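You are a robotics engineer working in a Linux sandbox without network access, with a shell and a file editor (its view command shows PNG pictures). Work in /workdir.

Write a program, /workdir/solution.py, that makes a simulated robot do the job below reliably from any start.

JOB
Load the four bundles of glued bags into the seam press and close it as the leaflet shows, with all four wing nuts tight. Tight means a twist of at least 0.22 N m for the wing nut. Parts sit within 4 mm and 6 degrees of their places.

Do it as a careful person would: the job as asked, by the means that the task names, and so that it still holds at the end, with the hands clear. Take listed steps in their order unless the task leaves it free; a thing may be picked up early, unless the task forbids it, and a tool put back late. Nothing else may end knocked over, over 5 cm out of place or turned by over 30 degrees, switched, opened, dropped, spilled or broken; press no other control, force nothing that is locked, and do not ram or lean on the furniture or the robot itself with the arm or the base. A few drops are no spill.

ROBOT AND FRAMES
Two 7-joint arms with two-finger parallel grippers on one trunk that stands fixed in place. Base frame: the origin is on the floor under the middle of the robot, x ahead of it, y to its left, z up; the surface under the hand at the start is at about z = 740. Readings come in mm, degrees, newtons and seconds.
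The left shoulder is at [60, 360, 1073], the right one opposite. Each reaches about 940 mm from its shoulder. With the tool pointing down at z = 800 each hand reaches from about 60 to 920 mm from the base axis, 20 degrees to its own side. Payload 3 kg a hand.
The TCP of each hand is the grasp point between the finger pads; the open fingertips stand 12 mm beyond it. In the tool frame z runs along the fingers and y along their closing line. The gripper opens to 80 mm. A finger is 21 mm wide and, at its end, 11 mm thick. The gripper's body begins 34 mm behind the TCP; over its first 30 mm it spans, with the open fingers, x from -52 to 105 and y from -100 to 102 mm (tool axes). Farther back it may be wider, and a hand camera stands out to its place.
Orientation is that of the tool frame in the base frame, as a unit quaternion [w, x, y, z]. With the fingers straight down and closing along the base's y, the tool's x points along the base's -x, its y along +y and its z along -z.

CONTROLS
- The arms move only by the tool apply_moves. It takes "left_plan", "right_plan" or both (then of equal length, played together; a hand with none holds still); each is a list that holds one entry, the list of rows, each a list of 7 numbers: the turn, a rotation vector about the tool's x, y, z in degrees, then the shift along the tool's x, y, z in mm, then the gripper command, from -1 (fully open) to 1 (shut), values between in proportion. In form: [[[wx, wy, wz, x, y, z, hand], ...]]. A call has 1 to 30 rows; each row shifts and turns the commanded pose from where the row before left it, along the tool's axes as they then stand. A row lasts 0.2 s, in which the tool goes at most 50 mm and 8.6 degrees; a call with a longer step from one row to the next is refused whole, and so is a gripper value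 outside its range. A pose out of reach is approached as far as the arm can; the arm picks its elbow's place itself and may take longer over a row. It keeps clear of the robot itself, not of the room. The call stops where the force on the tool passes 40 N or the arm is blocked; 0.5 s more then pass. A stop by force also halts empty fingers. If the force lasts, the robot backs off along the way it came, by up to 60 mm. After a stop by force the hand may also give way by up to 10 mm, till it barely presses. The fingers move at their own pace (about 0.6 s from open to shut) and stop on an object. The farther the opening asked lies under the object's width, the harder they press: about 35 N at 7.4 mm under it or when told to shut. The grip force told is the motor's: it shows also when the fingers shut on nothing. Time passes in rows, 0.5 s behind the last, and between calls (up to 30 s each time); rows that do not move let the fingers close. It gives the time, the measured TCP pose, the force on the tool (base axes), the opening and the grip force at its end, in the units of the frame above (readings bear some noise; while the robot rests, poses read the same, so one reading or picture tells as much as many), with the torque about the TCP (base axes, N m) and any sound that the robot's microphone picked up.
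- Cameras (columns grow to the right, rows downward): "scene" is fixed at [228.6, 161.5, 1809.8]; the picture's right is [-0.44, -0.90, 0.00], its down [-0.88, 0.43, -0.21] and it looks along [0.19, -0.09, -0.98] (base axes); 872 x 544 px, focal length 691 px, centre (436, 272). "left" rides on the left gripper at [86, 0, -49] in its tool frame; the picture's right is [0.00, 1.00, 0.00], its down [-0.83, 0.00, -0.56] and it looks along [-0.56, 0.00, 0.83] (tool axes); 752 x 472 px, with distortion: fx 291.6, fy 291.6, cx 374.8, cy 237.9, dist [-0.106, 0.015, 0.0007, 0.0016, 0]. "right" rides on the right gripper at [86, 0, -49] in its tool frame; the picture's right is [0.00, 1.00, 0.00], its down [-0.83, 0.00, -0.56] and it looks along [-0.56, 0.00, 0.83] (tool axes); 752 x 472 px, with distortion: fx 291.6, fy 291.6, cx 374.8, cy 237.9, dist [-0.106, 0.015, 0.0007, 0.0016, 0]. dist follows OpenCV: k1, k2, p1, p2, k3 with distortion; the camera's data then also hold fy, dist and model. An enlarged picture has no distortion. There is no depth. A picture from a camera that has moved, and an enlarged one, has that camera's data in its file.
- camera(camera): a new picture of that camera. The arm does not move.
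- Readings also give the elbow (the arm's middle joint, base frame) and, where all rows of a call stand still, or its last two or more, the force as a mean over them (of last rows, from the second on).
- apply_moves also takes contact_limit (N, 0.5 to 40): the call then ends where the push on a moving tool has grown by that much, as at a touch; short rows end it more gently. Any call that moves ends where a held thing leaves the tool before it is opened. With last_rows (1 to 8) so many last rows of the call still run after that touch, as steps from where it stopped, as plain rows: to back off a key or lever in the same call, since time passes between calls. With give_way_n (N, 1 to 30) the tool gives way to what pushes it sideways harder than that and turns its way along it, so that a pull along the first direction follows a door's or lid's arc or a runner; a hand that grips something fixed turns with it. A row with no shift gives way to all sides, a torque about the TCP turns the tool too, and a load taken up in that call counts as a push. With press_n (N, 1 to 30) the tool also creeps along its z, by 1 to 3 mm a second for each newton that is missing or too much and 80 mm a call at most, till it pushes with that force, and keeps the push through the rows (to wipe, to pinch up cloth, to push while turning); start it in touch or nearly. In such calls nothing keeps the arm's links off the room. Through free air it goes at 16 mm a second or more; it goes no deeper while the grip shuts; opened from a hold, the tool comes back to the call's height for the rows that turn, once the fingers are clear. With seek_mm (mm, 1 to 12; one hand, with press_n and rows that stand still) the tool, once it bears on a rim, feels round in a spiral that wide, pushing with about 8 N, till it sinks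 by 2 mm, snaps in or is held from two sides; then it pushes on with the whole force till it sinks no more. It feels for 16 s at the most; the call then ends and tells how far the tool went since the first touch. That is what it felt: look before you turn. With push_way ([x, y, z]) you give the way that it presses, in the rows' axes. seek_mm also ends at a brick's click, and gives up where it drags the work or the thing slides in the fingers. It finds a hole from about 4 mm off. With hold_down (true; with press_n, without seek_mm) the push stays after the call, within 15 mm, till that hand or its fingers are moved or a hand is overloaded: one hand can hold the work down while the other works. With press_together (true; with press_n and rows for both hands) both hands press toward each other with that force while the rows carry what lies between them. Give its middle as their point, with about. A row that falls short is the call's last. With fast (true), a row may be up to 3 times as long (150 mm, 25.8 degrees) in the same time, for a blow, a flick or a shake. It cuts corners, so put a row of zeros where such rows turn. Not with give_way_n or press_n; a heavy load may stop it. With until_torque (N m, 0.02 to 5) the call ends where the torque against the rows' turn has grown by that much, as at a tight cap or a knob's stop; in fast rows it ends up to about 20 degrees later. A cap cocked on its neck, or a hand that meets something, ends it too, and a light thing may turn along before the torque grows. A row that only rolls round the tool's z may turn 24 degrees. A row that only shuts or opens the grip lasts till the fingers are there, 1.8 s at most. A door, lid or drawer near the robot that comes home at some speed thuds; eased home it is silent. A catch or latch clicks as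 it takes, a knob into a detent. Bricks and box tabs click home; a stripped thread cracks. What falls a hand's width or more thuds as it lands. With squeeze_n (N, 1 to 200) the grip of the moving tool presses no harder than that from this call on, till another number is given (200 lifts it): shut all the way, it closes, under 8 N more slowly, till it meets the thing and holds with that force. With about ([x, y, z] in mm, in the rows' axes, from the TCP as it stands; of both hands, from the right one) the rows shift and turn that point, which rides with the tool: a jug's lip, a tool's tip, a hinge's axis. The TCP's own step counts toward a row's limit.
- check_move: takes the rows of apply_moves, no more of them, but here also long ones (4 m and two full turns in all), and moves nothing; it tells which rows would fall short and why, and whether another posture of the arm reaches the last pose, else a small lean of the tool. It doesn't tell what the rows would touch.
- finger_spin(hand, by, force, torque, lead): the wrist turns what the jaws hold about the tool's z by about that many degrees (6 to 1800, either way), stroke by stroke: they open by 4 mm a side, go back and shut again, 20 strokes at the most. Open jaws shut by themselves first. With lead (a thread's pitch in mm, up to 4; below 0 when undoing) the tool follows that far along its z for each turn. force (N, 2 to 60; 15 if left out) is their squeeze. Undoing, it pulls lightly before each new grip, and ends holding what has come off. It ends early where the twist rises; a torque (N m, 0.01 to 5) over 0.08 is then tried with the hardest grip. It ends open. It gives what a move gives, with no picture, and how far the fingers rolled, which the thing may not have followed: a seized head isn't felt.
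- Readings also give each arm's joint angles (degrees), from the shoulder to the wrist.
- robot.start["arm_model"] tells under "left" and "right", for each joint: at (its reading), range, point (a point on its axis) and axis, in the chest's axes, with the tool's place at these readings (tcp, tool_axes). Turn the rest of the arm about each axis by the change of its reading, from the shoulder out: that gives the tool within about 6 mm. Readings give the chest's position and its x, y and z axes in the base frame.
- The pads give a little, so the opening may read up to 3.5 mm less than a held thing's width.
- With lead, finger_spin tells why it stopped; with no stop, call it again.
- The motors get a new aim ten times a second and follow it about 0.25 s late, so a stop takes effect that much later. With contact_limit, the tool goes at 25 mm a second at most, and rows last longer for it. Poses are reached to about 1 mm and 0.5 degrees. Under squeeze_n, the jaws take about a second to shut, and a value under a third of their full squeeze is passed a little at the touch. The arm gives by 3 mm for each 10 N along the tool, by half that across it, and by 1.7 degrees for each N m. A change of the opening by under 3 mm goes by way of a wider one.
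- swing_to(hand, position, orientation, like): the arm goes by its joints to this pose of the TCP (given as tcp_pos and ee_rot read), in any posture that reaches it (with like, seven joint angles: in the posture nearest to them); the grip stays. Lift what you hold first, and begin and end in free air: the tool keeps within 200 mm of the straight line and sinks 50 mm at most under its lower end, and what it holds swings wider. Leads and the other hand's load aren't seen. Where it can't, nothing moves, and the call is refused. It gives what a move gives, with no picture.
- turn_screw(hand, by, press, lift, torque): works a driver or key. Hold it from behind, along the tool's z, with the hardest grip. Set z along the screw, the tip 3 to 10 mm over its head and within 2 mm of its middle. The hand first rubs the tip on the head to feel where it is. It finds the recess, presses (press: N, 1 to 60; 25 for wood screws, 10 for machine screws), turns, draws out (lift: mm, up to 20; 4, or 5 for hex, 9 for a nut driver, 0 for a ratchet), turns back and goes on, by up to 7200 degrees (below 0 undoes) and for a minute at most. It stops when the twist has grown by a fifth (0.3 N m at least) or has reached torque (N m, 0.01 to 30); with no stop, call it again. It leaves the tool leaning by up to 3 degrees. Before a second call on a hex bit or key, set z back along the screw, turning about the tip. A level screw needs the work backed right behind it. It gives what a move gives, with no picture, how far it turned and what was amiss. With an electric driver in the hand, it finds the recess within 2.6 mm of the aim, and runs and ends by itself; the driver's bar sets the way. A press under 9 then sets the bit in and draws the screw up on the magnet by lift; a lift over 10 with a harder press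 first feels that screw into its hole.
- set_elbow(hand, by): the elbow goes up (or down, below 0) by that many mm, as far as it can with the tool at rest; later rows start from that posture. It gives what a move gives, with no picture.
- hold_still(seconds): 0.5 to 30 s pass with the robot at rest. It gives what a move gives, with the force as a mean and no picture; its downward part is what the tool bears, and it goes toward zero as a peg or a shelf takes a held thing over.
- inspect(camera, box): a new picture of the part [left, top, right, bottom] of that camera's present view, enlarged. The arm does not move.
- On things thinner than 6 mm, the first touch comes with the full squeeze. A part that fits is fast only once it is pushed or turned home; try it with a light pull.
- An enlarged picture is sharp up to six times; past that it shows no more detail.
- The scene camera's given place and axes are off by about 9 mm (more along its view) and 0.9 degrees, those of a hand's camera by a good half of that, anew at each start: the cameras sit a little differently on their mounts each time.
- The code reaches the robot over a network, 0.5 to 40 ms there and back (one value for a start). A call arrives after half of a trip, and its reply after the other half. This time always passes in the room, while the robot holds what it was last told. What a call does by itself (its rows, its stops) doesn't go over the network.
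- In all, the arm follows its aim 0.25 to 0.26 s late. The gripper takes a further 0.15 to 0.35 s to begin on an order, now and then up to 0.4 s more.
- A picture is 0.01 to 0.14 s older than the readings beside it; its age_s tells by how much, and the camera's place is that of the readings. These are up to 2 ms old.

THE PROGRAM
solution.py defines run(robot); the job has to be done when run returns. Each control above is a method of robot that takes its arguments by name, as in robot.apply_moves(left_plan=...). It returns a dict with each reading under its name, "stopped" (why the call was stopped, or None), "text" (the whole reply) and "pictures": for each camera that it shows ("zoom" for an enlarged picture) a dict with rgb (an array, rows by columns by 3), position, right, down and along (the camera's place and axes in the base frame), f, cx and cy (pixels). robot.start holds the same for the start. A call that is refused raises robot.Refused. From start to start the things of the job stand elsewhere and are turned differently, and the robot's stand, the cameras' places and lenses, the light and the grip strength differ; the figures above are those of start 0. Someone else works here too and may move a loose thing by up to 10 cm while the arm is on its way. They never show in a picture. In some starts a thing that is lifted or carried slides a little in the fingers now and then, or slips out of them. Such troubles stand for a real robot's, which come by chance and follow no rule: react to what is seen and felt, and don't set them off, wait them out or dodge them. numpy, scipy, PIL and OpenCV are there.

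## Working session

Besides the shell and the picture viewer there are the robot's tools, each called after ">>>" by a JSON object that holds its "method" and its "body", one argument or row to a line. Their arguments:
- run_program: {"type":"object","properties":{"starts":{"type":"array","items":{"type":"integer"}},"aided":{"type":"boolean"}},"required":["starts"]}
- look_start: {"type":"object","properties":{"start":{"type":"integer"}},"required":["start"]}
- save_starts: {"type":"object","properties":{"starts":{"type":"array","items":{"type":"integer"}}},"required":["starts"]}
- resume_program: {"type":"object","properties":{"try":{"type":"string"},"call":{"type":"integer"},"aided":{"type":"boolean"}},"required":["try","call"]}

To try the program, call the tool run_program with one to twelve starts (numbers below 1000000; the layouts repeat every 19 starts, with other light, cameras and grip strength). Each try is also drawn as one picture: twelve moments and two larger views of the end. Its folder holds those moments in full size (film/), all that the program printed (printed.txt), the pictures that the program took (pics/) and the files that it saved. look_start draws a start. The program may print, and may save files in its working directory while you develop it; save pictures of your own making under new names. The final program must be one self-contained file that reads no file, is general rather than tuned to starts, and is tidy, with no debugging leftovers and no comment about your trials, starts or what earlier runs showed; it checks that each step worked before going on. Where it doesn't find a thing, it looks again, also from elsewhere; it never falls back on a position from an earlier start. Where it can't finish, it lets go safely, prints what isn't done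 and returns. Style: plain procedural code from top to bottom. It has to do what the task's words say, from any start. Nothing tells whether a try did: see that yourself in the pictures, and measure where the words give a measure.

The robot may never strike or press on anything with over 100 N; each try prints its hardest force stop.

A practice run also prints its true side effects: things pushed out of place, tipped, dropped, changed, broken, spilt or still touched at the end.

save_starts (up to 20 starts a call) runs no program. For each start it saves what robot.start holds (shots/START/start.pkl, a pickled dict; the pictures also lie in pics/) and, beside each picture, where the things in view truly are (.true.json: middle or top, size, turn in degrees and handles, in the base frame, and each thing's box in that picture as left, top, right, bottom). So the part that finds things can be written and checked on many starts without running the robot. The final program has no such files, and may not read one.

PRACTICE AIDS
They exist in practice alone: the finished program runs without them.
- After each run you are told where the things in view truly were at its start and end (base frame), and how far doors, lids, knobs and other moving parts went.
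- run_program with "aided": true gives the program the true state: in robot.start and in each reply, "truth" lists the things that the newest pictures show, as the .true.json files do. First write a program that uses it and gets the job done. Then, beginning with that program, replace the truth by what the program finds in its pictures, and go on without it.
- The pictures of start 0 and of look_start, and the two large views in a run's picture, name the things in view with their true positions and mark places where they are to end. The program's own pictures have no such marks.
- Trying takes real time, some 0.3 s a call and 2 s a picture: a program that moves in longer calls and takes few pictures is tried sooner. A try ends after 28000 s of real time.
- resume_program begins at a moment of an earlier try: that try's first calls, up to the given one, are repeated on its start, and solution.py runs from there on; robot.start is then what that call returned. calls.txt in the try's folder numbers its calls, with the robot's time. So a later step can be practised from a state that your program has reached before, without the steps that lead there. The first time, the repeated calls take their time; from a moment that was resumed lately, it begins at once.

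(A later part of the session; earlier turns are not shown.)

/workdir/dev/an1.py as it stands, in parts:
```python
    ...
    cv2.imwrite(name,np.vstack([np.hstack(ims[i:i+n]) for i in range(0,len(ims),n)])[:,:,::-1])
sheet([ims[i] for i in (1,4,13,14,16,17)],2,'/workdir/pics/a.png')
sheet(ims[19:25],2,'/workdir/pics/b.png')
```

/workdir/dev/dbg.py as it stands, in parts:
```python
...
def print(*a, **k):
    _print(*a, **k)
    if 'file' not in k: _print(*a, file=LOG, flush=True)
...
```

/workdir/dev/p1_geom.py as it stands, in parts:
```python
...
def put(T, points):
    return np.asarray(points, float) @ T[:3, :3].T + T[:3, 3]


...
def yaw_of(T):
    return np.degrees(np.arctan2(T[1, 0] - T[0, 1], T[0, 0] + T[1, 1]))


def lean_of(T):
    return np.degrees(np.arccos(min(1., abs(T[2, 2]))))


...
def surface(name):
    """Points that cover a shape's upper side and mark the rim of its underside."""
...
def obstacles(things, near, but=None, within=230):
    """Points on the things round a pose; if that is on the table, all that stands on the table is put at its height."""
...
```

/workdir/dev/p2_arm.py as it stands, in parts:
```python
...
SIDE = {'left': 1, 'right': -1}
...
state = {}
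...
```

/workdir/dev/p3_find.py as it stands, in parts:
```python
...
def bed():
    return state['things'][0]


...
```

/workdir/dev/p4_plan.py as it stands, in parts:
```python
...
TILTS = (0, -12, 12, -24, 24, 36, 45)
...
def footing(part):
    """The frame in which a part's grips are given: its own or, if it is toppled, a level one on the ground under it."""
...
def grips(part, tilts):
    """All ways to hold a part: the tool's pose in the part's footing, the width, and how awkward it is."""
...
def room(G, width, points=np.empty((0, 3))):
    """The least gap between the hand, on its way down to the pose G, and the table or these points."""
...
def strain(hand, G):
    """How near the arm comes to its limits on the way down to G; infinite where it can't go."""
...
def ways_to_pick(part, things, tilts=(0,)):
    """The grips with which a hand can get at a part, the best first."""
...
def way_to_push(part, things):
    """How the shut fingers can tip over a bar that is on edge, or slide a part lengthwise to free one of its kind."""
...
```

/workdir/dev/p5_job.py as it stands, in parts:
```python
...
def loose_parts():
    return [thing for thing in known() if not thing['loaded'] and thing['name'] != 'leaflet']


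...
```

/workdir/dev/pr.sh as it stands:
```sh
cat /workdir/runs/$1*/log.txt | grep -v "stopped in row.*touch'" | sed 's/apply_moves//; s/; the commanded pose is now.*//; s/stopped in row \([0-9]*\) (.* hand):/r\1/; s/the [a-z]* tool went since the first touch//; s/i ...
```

```bash
cd /workdir/dev; bash pr.sh 050_start82 200 | grep -v " spot \|stroke" | head -70; cat a.txt | cut -c1-330
```

```text
[535 890s] STEP 13
[535 890s] FETCH wing nut right [655.56 -78.45 740.37] rel [ 0. 0. 21.] -50.96 0.0 open 52 cost 0.34
[541 896s] fit right wing nut [ 1.25 0.45 -1.44 0.05 -0.01 -0.18] 0.94
[541 896s] gap 17.27
[543 902s] fit right wing nut [-0.94 -1.2 0.38 0. -0. -0.03] 0.89
[545 907s] opening 40.7 [ 0.3 0.2 0.7 0. -0.03 -0.02]
[547 910s] in hand [ 1.01 -0.21 0. 1.94 -1.3 -0.35] 0.92
[550 920s] press right [-2.57 1.15 1.44 -0.04 -0.06 -0.5 ] 0.83
[552 923s] in hand [ 0.05 -0.34 0.04 -1.35 -0.14 0.42] 0.87
[552 923s] stud [0.05 0.7 0.11] 0.97
[554 928s] touch -3.7 [-0.5 0.1 0. 0. 0.02 0.02]
[555 932s] * [': [-0.8, -0.5, 0.0]', 'r5 sank
[556 938s] turned 222.91 7.19 [-1.4 0.8 3.8 -0.06 0.03 0.04]
[557 940s] pull 866.5 [-0.4 2.9 -0.9 -0.06 0.01 0.03]
[558 941s] pull 866.5 [ 0. 3.6 -5.5 0. 0.01 0.03]
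The wing nut did not take the thread; looking again.
[559 942s] pull 867.8 [-0.3 -0.3 -9.2 0.08 0. -0.03]
[569 960s] press left [-1.17 0.83 0.88 -0.13 -0.06 0.92] 0.79
[571 960s] survey left {} 0
[576 967s] survey right {} 0
[576 967s] FETCH wing nut right [317.13 88.14 845.99] rel [ 0. 0. 21.] 68.14 0.0 open 52 cost 0.29
[582 980s] press right [ 0.94 2.41 -1.07 -0.08 -0.05 -0.58] 0.89
[583 980s] fit right wing nut [ 0.13 1.7 -1.06 -0. 0.02 0.45] 0.87
[583 980s] gap 16.72
[585 986s] fit right wing nut [ 0.15 -0.85 -0.84 -0. -0. 0.1 ] 0.85
[587 991s] opening 40.6 [ 0.2 -0.5 0.9 0.01 0. -0.02]
[588 1008s] * [': [-5.9, -1.4, -0.8]']
[589 1014s] turned 181.3 4.06 [-5.1 -0.1 3.8 -0.23 0.05 -0.05]
[590 1015s] pull 863.2 [-4.4 1.7 0.8 -0.26 0.05 0. ]
[591 1016s] pull 863.3 [-2.8 3.1 -3.8 -0.12 0.05 0.02]
[592 1017s] pull 865.7 [-1.9 3.5 -7.2 0.08 0.01 0.04]
[635 1122s] STEP 14
[635 1122s] FETCH wing nut right [626.17 37.7 741.01] rel [ 0. 0. 21.] -68.29 0.0 open 52 cost 0.35
[641 1128s] fit right wing nut [ 2.23 1.12 -1.12 0.04 -0.03 -0.74] 0.93
[641 1128s] gap 21.6
[643 1134s] fit right wing nut [ 0.61 0.04 -0.53 0. 0. 0.04] 0.85
[645 1139s] opening 40.5 [ 0.8 0. 0.4 0.01 0.02 -0.02]
[647 1142s] in hand [ 0.72 -0.39 -0.55 1.08 -0.51 -0.53] 0.9
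[650 1152s] press right [ 2.12 5.26 0.19 -0.01 -0.01 0.8 ] 0.79
[652 1155s] in hand [ 0.26 -0.28 -0.11 -0.77 -0.46 0.31] 0.88
[652 1155s] stud [1.33 0.24 0.37] 0.89
[654 1159s] touch -1.3 [-1.5 -0.6 0.4 0.02 0.02 0. ]
[655 1164s] * [': [-0.6, -0.4, 0.0]', 'r5 sank
[657 1171s] turned 224.63 5.9 [ 0.6 3.4 1.5 -0.04 0.11 -0.05]
[658 1172s] pull 865.6 [ 2.1 4. -3.4 -0.12 0.08 -0.01]
[659 1173s] pull 866.5 [ 1.6 4.3 -10.4 0.02 0.07 -0.02]
[702 1276s] STEP 15
ABORT
real 978 MB 137 cpu 13
Not done: 1 x wing nut to put in, 4 x wing nut to tighten.
0 0 ok 12 [clamp bar [513, 90]>[580, 100] t0] [washer [289, -89]>[540, -40] t0] [wing nut [270, 87]>[480, 260] t0] b b m b b t c c w w w w <wing nut to [630, 137]> w w w
1 1 ok 10 [clamp bar [521, 96]>[320, -40] t0] b b m b b t c c w w w w w <wing nut to [655, -163]> w w
2 2 ok 14 [clamp bar [453, 38]>[500, -100] t12] [washer [217, 158]>[520, 160] t12] [washer [316, -126]>[480, -40] t24] [washer [375, -115]>[520, -160] t12] b b m b b t c c w w w <wing nut to [440, 126]> w w w [wing nut [440, 126]>[480, 120] t36] w
3 3 ok 14 [clamp bar [499, 36]>[560, -300] t0] [clamp bar [561, -17]>[560, -20] t0] [washer [265, -44]>[380, -220] t0] b b m b b t <clamp bar to [575, 20]> c c w w w w w w w
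4 4 ok 18 [clamp bar [524, 86]>[520, 200] t12] [clamp bar [567, -11]>[580, -20] t0] [washer [268, -28]>[340, -200] t0] [wing nut [504, -78]>[540, -120] t24] b b m b b t c c w w w w <wing nut to [583, -211]> w w [wing nut [540, -121]>[540, -120] t24] w7
5 5 ok 12 [clamp bar [496, 61]>[500, 80] t0] [washer [218, 17]>[320, -180] t24] b b m b <washer to [534, 26]> [bundle [286, -386]>[300, -380] t12] b t c c w w w w w w w w
6 6 ok 12 [clamp bar [514, -30]>[560, 100] t0] [clamp bar [563, -59]>[560, -40] t12] b <washer to [538, -150]> b m b b t c c w w w w w w w
7 7 ok 10 [clamp bar [514, -67]>[640, 60] t0] [washer [262, -91]>[320, 140] t0] b b m b b t c c w w w w w <wing nut to [681, 93]> w w w
8 8 ok 9 [clamp bar [512, -12]>[580, 0] t0] [clamp bar [277, -67]>[620, -180] t0] [washer [277, 97]>[540, 120] t24] b b m b b t <washer to [694, 51]> c c w w w w w w w
9 9 ok 7 [clamp bar [516, -56]>[660, -120] t0] b b m <washer to [286, -220]> b b t c c w w w w w w w
10 10 ok 16 [clamp bar [522, 1]>[680, -40] t0] [clamp bar [569, -36]>[680, -120] t0] [washer [271, 118]>[540, 120] t0] b b m <washer to [653, 94]> b b t c c w w w w w w w
11 11 ok 11 [clamp bar [551, 126]>[660, -80] t0] [washer [538, 276]>[580, 220] t0] b b m b b t c c w <wing nut to [666, 285]> w w w w w w
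12 12 ok 15 [clamp bar [568, 95]>[660, 20] t0] [clamp bar [623, 134]>[640, 140] t0] [washer [335, 95]>[540, 240] t12] b b m b b t c c w w w w w <wing nut to [737, -200]> w w
13 13 ok 12 [clamp bar [477, 14]>[620, -60] t24] b b m b b t c c w w <wing nut to [689, -5]> w w w w w
14 14 ok 17 <washer to [315, -127]> [clamp bar [514, 18]>[640, -120] t0] [washer [271, 106]>[500, 240] t24] [washer [315, -127]>[460, -180] t0] [washer [454, -129]>[500, -140] t0] b b m b b t c c w w w w w w w
15 15 ok 14 [clamp bar [518, -50]>[520, -80] t12] [washer [330, -122]>[560, -200] t0] [washer [415, -125]>[580, -120] t0] b b m <bundle to [364, -221]> b b t c c w w w w w w w
16 16 ok 19 [clamp bar [491, 74]>[640, -60] t0] [clamp bar [563, 39]>[640, -180] t0] [washer [429, -153]>[420, -180] t0] [washer [507, -87]>[520, -80] t0] b b m b b t c c w w <washer to [353, -197]> w w w w w
17 17 ok 14 [clamp bar [466, -44]>[520, -100] t0] [clamp bar [411, -23]>[460, 20] t0] [washer [431, 116]>[440, 120] t0] b b m b b t c c w w w <wing nut to [503, -16]> w w w w
18 18 ok 21 [clamp bar [518, -5]>[620, -20] t0] [washer [526, -145]>[440, -200] t12] [wing nut [370, 137]>[520, -0] t12] b b <washer to [482, 66]> [washer [482, 66]>[500, 60] t24] m b b t c c w w w w w w w
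19 0 ok 16 [clamp bar [513, 88]>[580, 100] t0] [washer [289, -89]>[480, 260] t0] [wing nut [268, 88]>[580, 220] t0] b b m b6 b t c c w w w w w <wing nut to [606, 95]> w w
20 1 ok 12 [clamp bar [523, 96]>[320, -40] t0] b b m b b t c c w w w w w <wing nut to [618, 163]> w w
21 2 ok 18 [clamp bar [452, 38]>[500, -100] t12] [washer [215, 158]>[520, 160] t12] [washer [377, -116]>[480, -40] t24] b b m b b t c c w w <washer to [322, -220]> w w w w w
22 3 ok 13 [clamp bar [501, 35]>[560, -280] t0] [clamp bar [561, -17]>[560, -20] t0] [washer [267, -42]>[380, -220] t0] b b m <washer to [628, 6]> b b t c c w w w w w w w
23 4 ok 17 [clamp bar [519, 85]>[520, 200] t12] [clamp bar [566, -10]>[580, -20] t0] [washer [267, -29]>[340, -200] t0] [wing nut [505, -78]>[540, -120] t24] b b m b b t c c w w w w <wing nut to [605, 16]> w w [wing nut [542, -122]>[560, -120] t12] w
24 5 ok 17 [clamp bar [496, 61]>[520, 60] t0] [washer [217, 17]>[320, -180] t24] b b m b [bundle [286, -385]>[300, -380] t12] b t c c w w w <wing nut to [627, -32]> w w w w w
25 6 ok 20 [clamp bar [514, -32]>[620, -80] t0] [clamp bar [563, -58]>[580, 20] t12] [wing nut [656, -79]>[560, -100] t12] b b m b b t c c w w w w w <wing nut to [615, -135]> w w
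26 7 ok 17 [clamp bar [514, -65]>[660, 20] t0] [washer [262, -90]>[320, 120] t0] b b m <wing nut to [634, -169]> b b t c c w w w w w w w w
27 8 ok 20 [clamp bar [513, -11]>[660, -140] t0] [clamp bar [277, -67]>[560, 0] t0] [washer [275, 97]>[540, 120] t24] b b <clamp bar to [552, -46]> [clamp bar [552, -46]>[580, -0] t12] m b b t c c w w w w w w w
28 9 ok 9 [clamp bar [514, -56]>[660, -120] t0] b b m <washer to [493, -255]> b b t c c w w w w w w w
29 10 ok 19 [clamp bar [523, 2]>[680, -40] t0] [clamp bar [569, -38]>[680, -120] t0] [washer [272, 118]>[540, 120] t0] [washer [523, -116]>[540, -120] t0] b b m b b t c c w w <wing nut to [674, 81]> w w w w w
30 11 ok 13 [clamp bar [552, 126]>[660, -80] t0] [washer [539, 275]>[580, 220] t0] b b m b b t c c <wing nut to [610, 121]> w w w w w w w
31 12 ok 16 [clamp bar [566, 95]>[680, 20] t0] [clamp bar [622, 133]>[640, 140] t0] [washer [335, 94]>[540, 240] t12] b b m b b t <washer to [695, -86]> c c w w w w w w w
32 13 ok 12 [clamp bar [478, 15]>[620, -60] t24] [washer [326, 125]>[340, 140] t0] b b m b b t c c w w <washer to [503, 146]> w w w w w
33 14 ok 18 [clamp bar [515, 19]>[640, -120] t0] [washer [271, 107]>[520, 40] t12] [washer [275, -128]>[480, -180] t0] [washer [454, -128]>[520, -80] t12] b b m b b t c c w w w w <wing nut to [552, 268]> w w w
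34 15 ok 13 <wing nut to [578, -113]> [clamp bar [520, -50]>[500, -80] t12] [washer [329, -121]>[560, -180] t0] [washer [417, -123]>[560, -240] t0] b b m b b t c c w w w w w w w
35 16 ok 15 [clamp bar [495, 75]>[640, -60] t0] [clamp bar [563, 40]>[640, -180] t0] [washer [429, -151]>[420, -180] t0] [washer [506, -90]>[520, -100] t0] b b m b b t c c w w w w <wing nut to [513, -177]> w w w
36 17 ok 14 [clamp bar [463, -43]>[520, -100] t0] [clamp bar [410, -25]>[460, 20] t0] [washer [432, 114]>[440, 120] t0] b b m b b t <washer to [455, 151]> c c w w w w w w w
37 18 ok 16 [clamp bar [519, -5]>[620, -40] t0] [washer [524, -144]>[440, -200] t12] [wing nut [371, 137]>[540, 80] t12] b b m b b t c <washer to [465, -263]> c w w w w w w w
38 0 FAIL 13 [clamp bar [513, 90]>[580, 100] t0] [washer [289, -91]>[540, -40] t0] [wing nut [269, 87]>[480, 260] t0] b b m NONE bundle
39 1 ok 12 [clamp bar [521, 96]>[320, -40] t0] b <top board to [537, 404]> b m b b t c c w w w w w w w
40 2 ok 15 [clamp bar [453, 39]>[500, -100] t12] [washer [217, 158]>[520, 160] t12] [washer [378, -117]>[480, -40] t24] b b m b b t c c w w w <wing nut to [544, 161]> w w w w
41 3 ok 22 [clamp bar [500, 38]>[620, 60] t0] [clamp bar [562, -18]>[540, -100] t0] [washer [266, -43]>[380, -220] t0] b b m b b t c c w w <wing nut to [484, 137]> w w w w [wing nut [484, 137]>[500, 140] t24] w
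42 4 ok 20 [clamp bar [522, 85]>[520, 180] t12] [clamp bar [569, -10]>[580, -20] t0] [washer [268, -28]>[340, -200] t0] [wing nut [504, -78]>[540, -120] t24] b <washer to [652, -63]> b m b b t c c w w w w w w [wing nut [540, -121]>[540, -120] t24] w5
43 5 ok 18 [clamp bar [497, 63]>[520, 60] t0] [washer [217, 18]>[320, -180] t12] b b m b b t c c w w w w <wing nut to [540, -139]> w w w w
44 6 ok 18 [clamp bar [514, -30]>[560, 100] t0] [clamp bar [562, -58]>[560, -40] t12] b b <washer to [651, -133]> m b b t c c w w w w w w w
45 7 ok 16 [clamp bar [514, -67]>[640, 60] t0] [washer [264, -93]>[520, -100] t0] b b m b b t c c w w <wing nut to [535, 74]> w w w w w w
46 8 ok 15 [clamp bar [512, -8]>[660, -140] t0] [clamp bar [278, -67]>[560, 0] t0] [washer [277, 98]>[540, 120] t24] b b m b <washer to [529, -156]> b t c c w w w w w w w
47 9 ok 10 [clamp bar [514, -59]>[660, -120] t0] b b m b b t c c w w w w w <wing nut to [525, 192]> w w
48 10 ok 19 [clamp bar [521, 0]>[680, -40] t0] [clamp bar [569, -37]>[680, -120] t0] [washer [271, 118]>[540, 120] t0] [washer [525, -117]>[540, -120] t0] b b m b b t c c w <wing nut to [581, 0]> w w w w w w
49 11 ok 12 [clamp bar [550, 128]>[660, -80] t0] [washer [538, 275]>[580, 220] t0] b b m b b t c c w w w <washer to [572, 283]> w w w w
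50 12 ok 21 [clamp bar [567, 94]>[660, 20] t0] [clamp bar [620, 135]>[640, 140] t0] [washer [337, 94]>[540, 240] t24] b b m b b t c c <washer to [676, -215]> w w w w w w w
51 13 ok 14 [clamp bar [475, 16]>[620, -60] t24] [washer [325, 127]>[320, 140] t0] b <clamp bar to [651, -82]> b m b b t c c w w w w w w w
52 14 ok 17 [clamp bar [514, 17]>[640, -120] t0] [washer [271, 106]>[500, 240] t0] [washer [454, -131]>[460, -140] t0] b b m b b t c c w w w w w <wing nut to [556, 152]> w w
53 15 ok 16 <wing nut to [618, -131]> [clamp bar [519, -53]>[520, -80] t12] [washer [328, -120]>[560, -200] t0] [washer [415, -124]>[520, 40] t0] b b m b b t c c w w w w w w w
54 16 ok 14 [clamp bar [493, 75]>[640, -120] t0] [washer [429, -154]>[420, -180] t0] [washer [507, -88]>[520, -80] t0] b b m b <clamp bar to [666, -31]> b t c c w w w w w w w
55 17 ok 15 [clamp bar [464, -41]>[520, -100] t0] [clamp bar [410, -24]>[460, 20] t0] [washer [431, 115]>[440, 120] t0] b b m b b t c c w w w <wing nut to [508, 62]> w w w w
56 18 ok 18 [clamp bar [518, -7]>[620, -20] t0] [washer [525, -145]>[440, -200] t12] [wing nut [371, 137]>[520, 0] t12] b <washer to [639, -161]> b m b b t c c w w w w w w w6
```

```bash
cd /workdir/dev; export OMP_NUM_THREADS=1; cp a.txt plan_new0.txt; (nohup python tplan2.py old/048 0 57 > plan_old0.txt 2>&1 &) ; cat > t53.py <<'E'
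import sys
sys.argv=['x','.',sys.argv[1],str(int(sys.argv[1])+1)]
exec(open('tplan2.py').read())
np.set_printoptions(precision=1,suppress=True,linewidth=200)
print('bed',bed()['pose'][:3,3],yaw_of(bed()['pose']))
for t in loose_parts(): print(t['name'],t['pose'][:3,3],round(yaw_of(t['pose'])))
for part in loose_parts():
    if part['name']==name:
        points=obstacles(state['things'],part['pose'],part); res=[]
        for rel,width,awk in grips(part,TILTS):
            G=footing(part)@rel
            res.append((room(G,width,points),min(strain(h,G) for h in SIDE),rel[0,3],rel[2,3],lean_of(rel)))
        res.sort(reverse=True)
        print(part['pose'][:3,3],'any',np.round(res[:3],1).tolist(),'reach',np.round([r for r in res if r[1]<np.inf][:3],1).tolist())
        print('  picks',len(ways_to_pick(part,state['things'])),len(ways_to_pick(part,state['things'],TILTS)),'push',way_to_push(part,state['things']) is not None)
import cv2
im=np.full((1100,800,3),255,np.uint8)
f=lambda p:(int(p[0]-100),int(560-p[1]))
cv2.polylines(im,[np.array([f(p) for p in state['table'][:,0]])],True,(0,200,0))
for t in state['things']:
    for p in put(t['pose'],surface(t['name'])): cv2.circle(im,f(p),1,(200,0,0) if t['loaded'] else (0,0,200),-1)
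cv2.imwrite('/workdir/pics/a.png',im)
E
python t53.py 38
```

```text
38 0 FAIL 13 [clamp bar [513, 90]>[580, 100] t0] [washer [289, -91]>[540, -40] t0] [wing nut [269, 87]>[480, 260] t0] b b m NONE bundle
bed [400.1  72.7 740.4] 91.0807777735173
bundle [ 411.2 -185.1  740.5] -90
bundle [ 480.7 -152.3  739.5] -90
top board [563.  426.7 740.2] -98
clamp bar [581.4 101.3 740. ] 180
clamp bar [586.5 -10.3 739.5] 111
washer [655.2  34.2 740. ] -61
washer [630.1 177.5 740.3] -172
washer [540.3 -40.9 740. ] -67
washer [662.3 231.8 739.8] 87
wing nut [531.4 227.7 740.7] 117
wing nut [570.9 156.4 740.7] 147
wing nut [480.8 259.9 740. ] 80
[ 411.2 -185.1  740.5] any [[2.5, inf, -50.0, 27.9, 45.0], [2.5, 0.0, -50.0, 27.9, 36.0], [2.5, 0.0, -50.0, 27.2, 24.0]] reach [[2.5, 0.0, -50.0, 27.9, 36.0], [2.5, 0.0, -50.0, 27.2, 24.0], [2.5, 0.0, -50.0, 25.9, 12.0]]
  picks 0 0 push False
[ 480.7 -152.3  739.5] any [[2.7, inf, -50.0, 27.9, 45.0], [2.7, 0.0, -50.0, 27.9, 36.0], [2.7, 0.0, -50.0, 27.2, 24.0]] reach [[2.7, 0.0, -50.0, 27.9, 36.0], [2.7, 0.0, -50.0, 27.2, 24.0], [2.6, 0.4, -38.0, 27.9, 36.0]]
  picks 0 0 push False
```

```bash
cd /workdir/dev; ls; wc -l p*.py; cat plan_old0.txt | tail -70 | cut -c1-200
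```

```text
a.txt
an1.py
an2.py
an3.py
an4.py
an5.py
b.txt
base.py
build.py
candsa.pkl
candsb.pkl
col.py
cst.py
dbg.py
dims.py
e1.py
e2.py
e3.py
e4.py
e5.py
e6.py
e7.py
e8.py
e9.py
ed.py
fit.py
gaps.py
gaps2.py
kin.py
lay.py
layouts.pkl
leaf.py
lint.py
nutfit.py
old
p1_geom.py
p2_arm.py
p3_aid.py
p3_find.py
p4_plan.py
p5_job.py
plan_new0.txt
plan_old0.txt
pr.sh
show.py
stop.py
t1.py
t10.py
t11.py
t12.py
t13.py
t14.py
t15.py
t16.py
t2.py
t3.py
t4.py
t44.py
t45.py
t46.py
t47.py
t48.py
t49.py
t5.py
t50.py
t51.py
t52.py
t53.py
t6.py
t7.py
t8.py
t9.py
tf2.py
tfind.py
tplan.py
tplan2.py
tsurv.py
x1.py
x10.py
x11.py
x12.py
x13.py
x14.py
x15.py
x2.py
x3.py
x4.py
x5.py
x6.py
x7.py
x8.py
x9.py
  359 p1_geom.py
  152 p2_arm.py
   24 p3_aid.py
  435 p3_find.py
  234 p4_plan.py
  713 p5_job.py
 1917 total
0 0 ok 14 [washer [289, -89]>[540, -40] t0] [wing nut [270, 87]>[480, 260] t0] b [clamp bar [513, 90]>[560, -160] t0] b m b b t c c w w w w <wing nut to [630, 137]> w w w
1 1 ok 10 [clamp bar [521, 96]>[320, -40] t0] b b m b b t c c w w w w w <wing nut to [655, -163]> w w
```

```bash
cd /workdir/dev; cat p4_plan.py
```

```text
# ---------------------------------------------------------------- choosing grips

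# For each part: (width between the fingers, heights of the fingertips, shifts along the part, turns of the hand).
GRIPS = {
    'bundle': [(55, (12,), (8, 20, 38, 50), (0, 180))],
    'middle board': [(16, (7.5,), (0, -15, 15, -30, 30, -45, 45), (0, 180))],
    'top board': [(16, (14.5,), (0, -15, 15, -30, 30, -45, 45), (0, 180))],
    'clamp bar': [(24, (2.5, 5, 7.5), (-24, 24, -33, 33, -12, 12, 0, -45, 45, -60, 60), (0, 180))],
    'bar on edge': [(12, (13,), (0, -24, 24, -45, 45), (0, 180))],
    'washer': [(22, (2, 4.5), (0,), range(0, 360, 15))],
    'wing nut': [(42, (9,), (0,), (90, 270)), (16.6, (2, 5), (0,), (0, 180, 20, 200, -20, 160))],
}
# A toppled part is pinched across its width or, failing that, along its axis, that far up the axis.
TOPPLED_GRIPS = {'washer': [(22, (4,), (0,), (90, 270)), (9.5, (6,), (0,), (0, 180))],
                 'wing nut': [(42, (1,), (0,), (90, 270)), (20.5, (1,), (0,), (0, 180))]}
PINCH = {'washer': 4.5, 'wing nut': 12}
# The leans from which it sinks onto its foot, or onto its side, when it is let go.
ONTO_FOOT, ONTO_SIDE = 32, 87
TILTS = (0, -12, 12, -24, 24, 36, 45)
# The turn and the tilt of the hand for a push: upright, or leaning aside to keep clear of the press.
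PUSHES = [(0, 0), (180, 0)] + list(product((90, 270), (-24, 24)))
ROOM = 3


def toppled(part):
    return part['name'] in SMALL and part['pose'][2, 2] < .5


def footing(part):
    """The frame in which a part's grips are given: its own or, if it is toppled, a level one on the ground under it."""
    T = part['pose']
    if not toppled(part):
        return T
    x, y, _ = put(T, [0, 0, PINCH[part['name']]])
    return flat((x, y, put(T, surface(part['name']))[:, 2].min()), np.degrees(np.arctan2(T[1, 0], T[0, 0])))


def grip_pose(way):
    return footing(way['part']) @ way['rel']


def grips(part, tilts):
    """All ways to hold a part: the tool's pose in the part's footing, the width, and how awkward it is."""
    for kind, (width, tips, shifts, turns) in enumerate((TOPPLED_GRIPS if toppled(part) else GRIPS)[part['name']]):
        for tip, along, spin, tilt in product(tips, shifts, turns, tilts):
            height = tip + 10.5 * np.sin(np.radians(abs(tilt))) + TIP * np.cos(np.radians(tilt))
            yield (flat((0, 0, 0), spin) @ tool_at((-along, 0, height), 0, tilt), width,
                   1.5 * kind + .7 * (tip - tips[0]) + .3 * shifts.index(along) + .12 * abs(tilt))


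def room(G, width, points=np.empty((0, 3))):
    """The least gap between the hand, on its way down to the pose G, and the table or these points."""
    x, y, z = put(inv(G), points).T
    outside = np.abs(y) - width / 2
    gaps = [np.maximum.reduce([np.abs(x) - 10.5, outside - 12.5, -outside, z - TIP + 8 * (z > TIP)]),
            np.maximum.reduce([np.abs(x) - 15, outside - 24, -outside, z + 6.5])]
    for _, lo, hi in HAND:
        gaps.append(np.maximum.reduce([lo[0] - x, x - hi[0], np.abs(y) - hi[1], z - hi[2] + 4]) - 3)
        gaps.append(put(G, list(product((lo[0], hi[0]), (lo[1], hi[1]), (hi[2],))))[:, 2] - TABLE)
    return np.concatenate(gaps).min()


def cramped(hand, G):
    """Whether, on the way down to G, the hand comes near the other arm's base or the wrist comes near the press."""
    outermost = put(G, [(0, -104, -70), (0, 104, -70), (0, 0, -330)])
    to_base = np.linalg.norm(outermost[:, :2] - (60, -360 * SIDE[hand]), axis=1)
    flange = put(G, (0, 0, -207))
    across = np.cross(G[:3, 2], ((60, 360 * SIDE[hand], 1473) - flange))
    across /= np.linalg.norm(across)
    joint = put(inv(bed()['pose']), flange + 88 * np.cross(across, G[:3, 2]) + np.outer((-70, 0, 70), across))
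    to_press = np.linalg.norm(np.maximum(np.abs(joint) - (105, 60, 120), 0), axis=1)
    return (to_base < (125, 125, 195)).any() or to_press.min() < 70


def strain(hand, G):
    """How near the arm comes to its limits on the way down to G; infinite where it can't go."""
    r = radius(hand, G[:3, 3] - 207 * G[:3, 2])
    outward = r - radius(hand, G[:3, 3])
    if not 308 + 1.1 * max(0, -outward) < r < 778 - .4 * max(0, outward) \
            or not -122 < SIDE[hand] * wrist(hand, G) < 145 or lean_of(G) > 50 or G[2, 2] > 0 or cramped(hand, G):
        return np.inf
    return (max(0, 350 - r) + max(0, r - 720)) / 25 + (wrist(hand, G) / 110) ** 4


def failures(G):
    """How often a grip like this one has gone wrong."""
    return sum((np.abs(untwist(inv(G) @ old)) < (10, 10, 4, 14, 14, 40)).all() for old in state['failed'])


def ways_to_pick(part, things, tilts=(0,)):
    """The grips with which a hand can get at a part, the best first."""
    points, ways = obstacles(things, part['pose'], part), []
    for rel, width, awkward in grips(part, tilts):
        G = footing(part) @ rel
        hands = [hand for hand in SIDE if strain(hand, G) < np.inf]
        gap = room(G, width, points) if hands else 0
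        if gap >= ROOM:
            awkward += 4 * failures(G) + .15 * max(0, 10 - gap) ** 2
            ways += [dict(part=part, hand=hand, rel=rel, held=inv(G) @ part['pose'], width=width,
                          opening=width + min(gap, 10), cost=awkward + strain(hand, G)) for hand in hands]
    return sorted(ways, key=lambda way: way['cost'])


def way_to_put(way, place, points, least):
    """The way of picking, completed by the best turn of the part at a place; None if there is none."""
    spins = range(0, 360, 15) if way['part']['name'] in ('washer', 'wing nut') else (0, 180)
    start, options = way['part']['pose'] @ way['rel'], []
    for spin in spins:
        G = place @ flat((0, 0, 0), spin) @ way['rel']
        swivel = abs(tool_yaw(way['hand'], G) - tool_yaw(way['hand'], start))
        options.append((strain(way['hand'], G) + swivel / 120, spin, G))
    for cost, spin, G in sorted(options, key=lambda option: option[0]):
        if cost < np.inf and room(G, way['width'] + 4, points) >= least:
            return dict(way, spin=flat((0, 0, 0), spin), cost=way['cost'] + cost)


def way_to_load(part, place, things):
    """The best way to take a part straight to its place in the press; None if there is none."""
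    points = obstacles([thing for thing in things if thing['loaded']], place, within=170)
    best = None
    for way in [] if toppled(part) else ways_to_pick(part, things):
        if best and way['cost'] >= best['cost']:
            break
        way = way_to_put(way, place, points, .5)
        if way and (not best or way['cost'] < best['cost']):
            best = way
    return best


def laid(part, lean):
    """The pose of a part on the table, over the origin: flat or, if it is toppled, turned back to that lean at most."""
    if not toppled(part):
        return frame((0, 0, TABLE))
    T = inv(footing(part)) @ part['pose']
    T = frame(R=turn('x', min(0, lean - np.degrees(np.arctan2(-T[1, 2], T[2, 2]))))) @ T
    return up(T, TABLE - put(T, surface(part['name']))[:, 2].min())


def settable(ways, lean=180):
    """Those ways to hold a part with which it can be set down on the table, each with the part's pose at rest."""
    ways = [dict(way, rest=laid(way['part'], lean)) for way in ways]
    ends = [way['rest'] @ inv(way['held']) for way in ways]
    return [way for way, G in zip(ways, ends) if room(G, way['width']) >= 6 and lean_of(G) < 50]


def ways_to_right(part, things):
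    """The ways to turn a toppled part back onto its foot or, from farther over, onto its side."""
    return settable(ways_to_pick(part, things, (-12,)), ONTO_SIDE if part['pose'][2, 2] < -.25 else ONTO_FOOT)


def inside_by(point):
    """How far a point lies within the part of the table where the things stood at first."""
    return cv2.pointPolygonTest(state['table'], (float(point[0]), float(point[1])), True)


def among_things(point):
    """Whether a point lies so far within it that no wall or furniture is near."""
    return inside_by(point) > 45


def way_to_shift(ways, things, works):
    """One of these ways, completed by a free spot that works for what comes next, a roomy one if there is any."""
    if not ways:
        return None
    part, rest = ways[0]['part'], ways[0]['rest']
    ways = [way for way in ways if way['cost'] < ways[0]['cost'] + 5][:40]
    others = [thing for thing in things if thing is not part]
    crowd, body = cKDTree(obstacles(others, rest, None, np.inf)[:, :2]), surface(part['name'])[::3]
    spots = [(apart(frame((x, y, 0)), part['pose']) + .4 * abs(spin), x, y, spin)
             for x in range(240, 700, 20) for y in range(-500, 500, 20) if among_things((x, y))
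             for spin in (range(-135, 181, 45) if toppled(part) else (0, -45, 45, 90))]
    for (least, most), (_, x, y, spin) in product(((28, np.inf), (15, 28)), sorted(spots)):
        pose = flat((x, y, 0), yaw_of(footing(part)) + spin) @ rest
        if not least <= crowd.query(put(pose, body)[:, :2], distance_upper_bound=28)[0].min() <= most:
            continue
        points = obstacles(others, pose, within=330)
        for way in ways:
            G = pose @ inv(way['held'])
            reachable = strain(way['hand'], G) < 3 and among_things(pose[:3, 3] - 150 * G[:3, 2])
            if reachable and room(G, way['width'] + 6, points) >= 6:
                if works(dict(part, pose=pose), others):
                    return dict(way, goal=G)
                break


def within_reach(name, things):
    """How many loose parts of a kind a hand can get at."""
    return sum(bool(ways_to_pick(part, things)) for part in things if part['name'] == name and not part['loaded'])


def way_to_push(part, things):
    """How the shut fingers can tip over a bar that is on edge, or slide a part lengthwise to free one of its kind."""
    name, others = part['name'], [thing for thing in things if thing is not part]
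    on_edge, points, ways = name == 'bar on edge', obstacles(others, part['pose'], within=400), []
    for heading, length in product((90, 270), (20,)) if on_edge else product((0, 180), (40, 70, 100, 140)):
        ahead = part['pose'] @ flat((0, 0, 0), heading)
        half = put(inv(ahead) @ part['pose'], surface(name)).max(0)
        x, y, _ = put(inv(ahead), points).T
        moved = dict(part, name=KIND[name], pose=shifted(part['pose'], length * ahead[:3, 0]))
        if ((0 < x) & (x < half[0] + length + 6) & (np.abs(y) < half[1] - 1)).any():
            continue
        end = moved['pose'][:3, 3]
        if not on_edge and (inside_by(end) < 0 or within_reach(name, others + [moved]) <= within_reach(name, things)):
            continue
        for (spin, tilt), hand in product(PUSHES[:2] if on_edge else PUSHES, SIDE):
            behind = half[0] + (18 if tilt == 0 else 24)
            G = ahead @ tool_at((-behind, 0, 0), spin, tilt) @ frame((0, 0, -TIP))
            G = up(G, (16 if on_edge else 4) + 5 * np.sin(np.radians(abs(tilt))))
            stroke = ahead[:3, :3] @ (length + 7, 0, 6 * on_edge)
            path = [shifted(G, t * stroke) for t in np.linspace(0, 1, 9)]
            cost = max(strain(hand, T) for T in path) + length / 50 + .12 * abs(tilt)
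            cost += 3 * (not among_things(end)) + 4 * failures(G)
            if cost < np.inf and min(room(T, 10, points) for T in path) >= ROOM:
                ways.append(dict(part=part, hand=hand, rel=inv(part['pose']) @ G, width=0, opening=10, cost=cost,
                                 stroke=stroke, moved=moved))
    return min(ways, key=lambda way: way['cost'], default=None)


def way_to_better(part, things, works):
    """The next move toward getting a part onto its foot at a spot that works; None if there is none."""
    if part['name'] == 'bar on edge':
        return (way_to_push(part, things)
                or way_to_shift(settable(ways_to_pick(part, things, TILTS)), things, way_to_push))
    if not toppled(part):
        ways = ways_to_pick(part, things, TILTS)
        if not ways and on_table(part['pose']) and part['name'] not in SMALL:
            return way_to_push(part, things)
        return way_to_shift(settable(ways), things, works)
    if ways_to_right(part, things):
        return way_to_shift(ways_to_right(part, things), things, lambda *_: True)
    ways = ways_to_pick(part, things) or ways_to_pick(part, things, TILTS)
    return way_to_shift(settable(ways), things, ways_to_right)
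```

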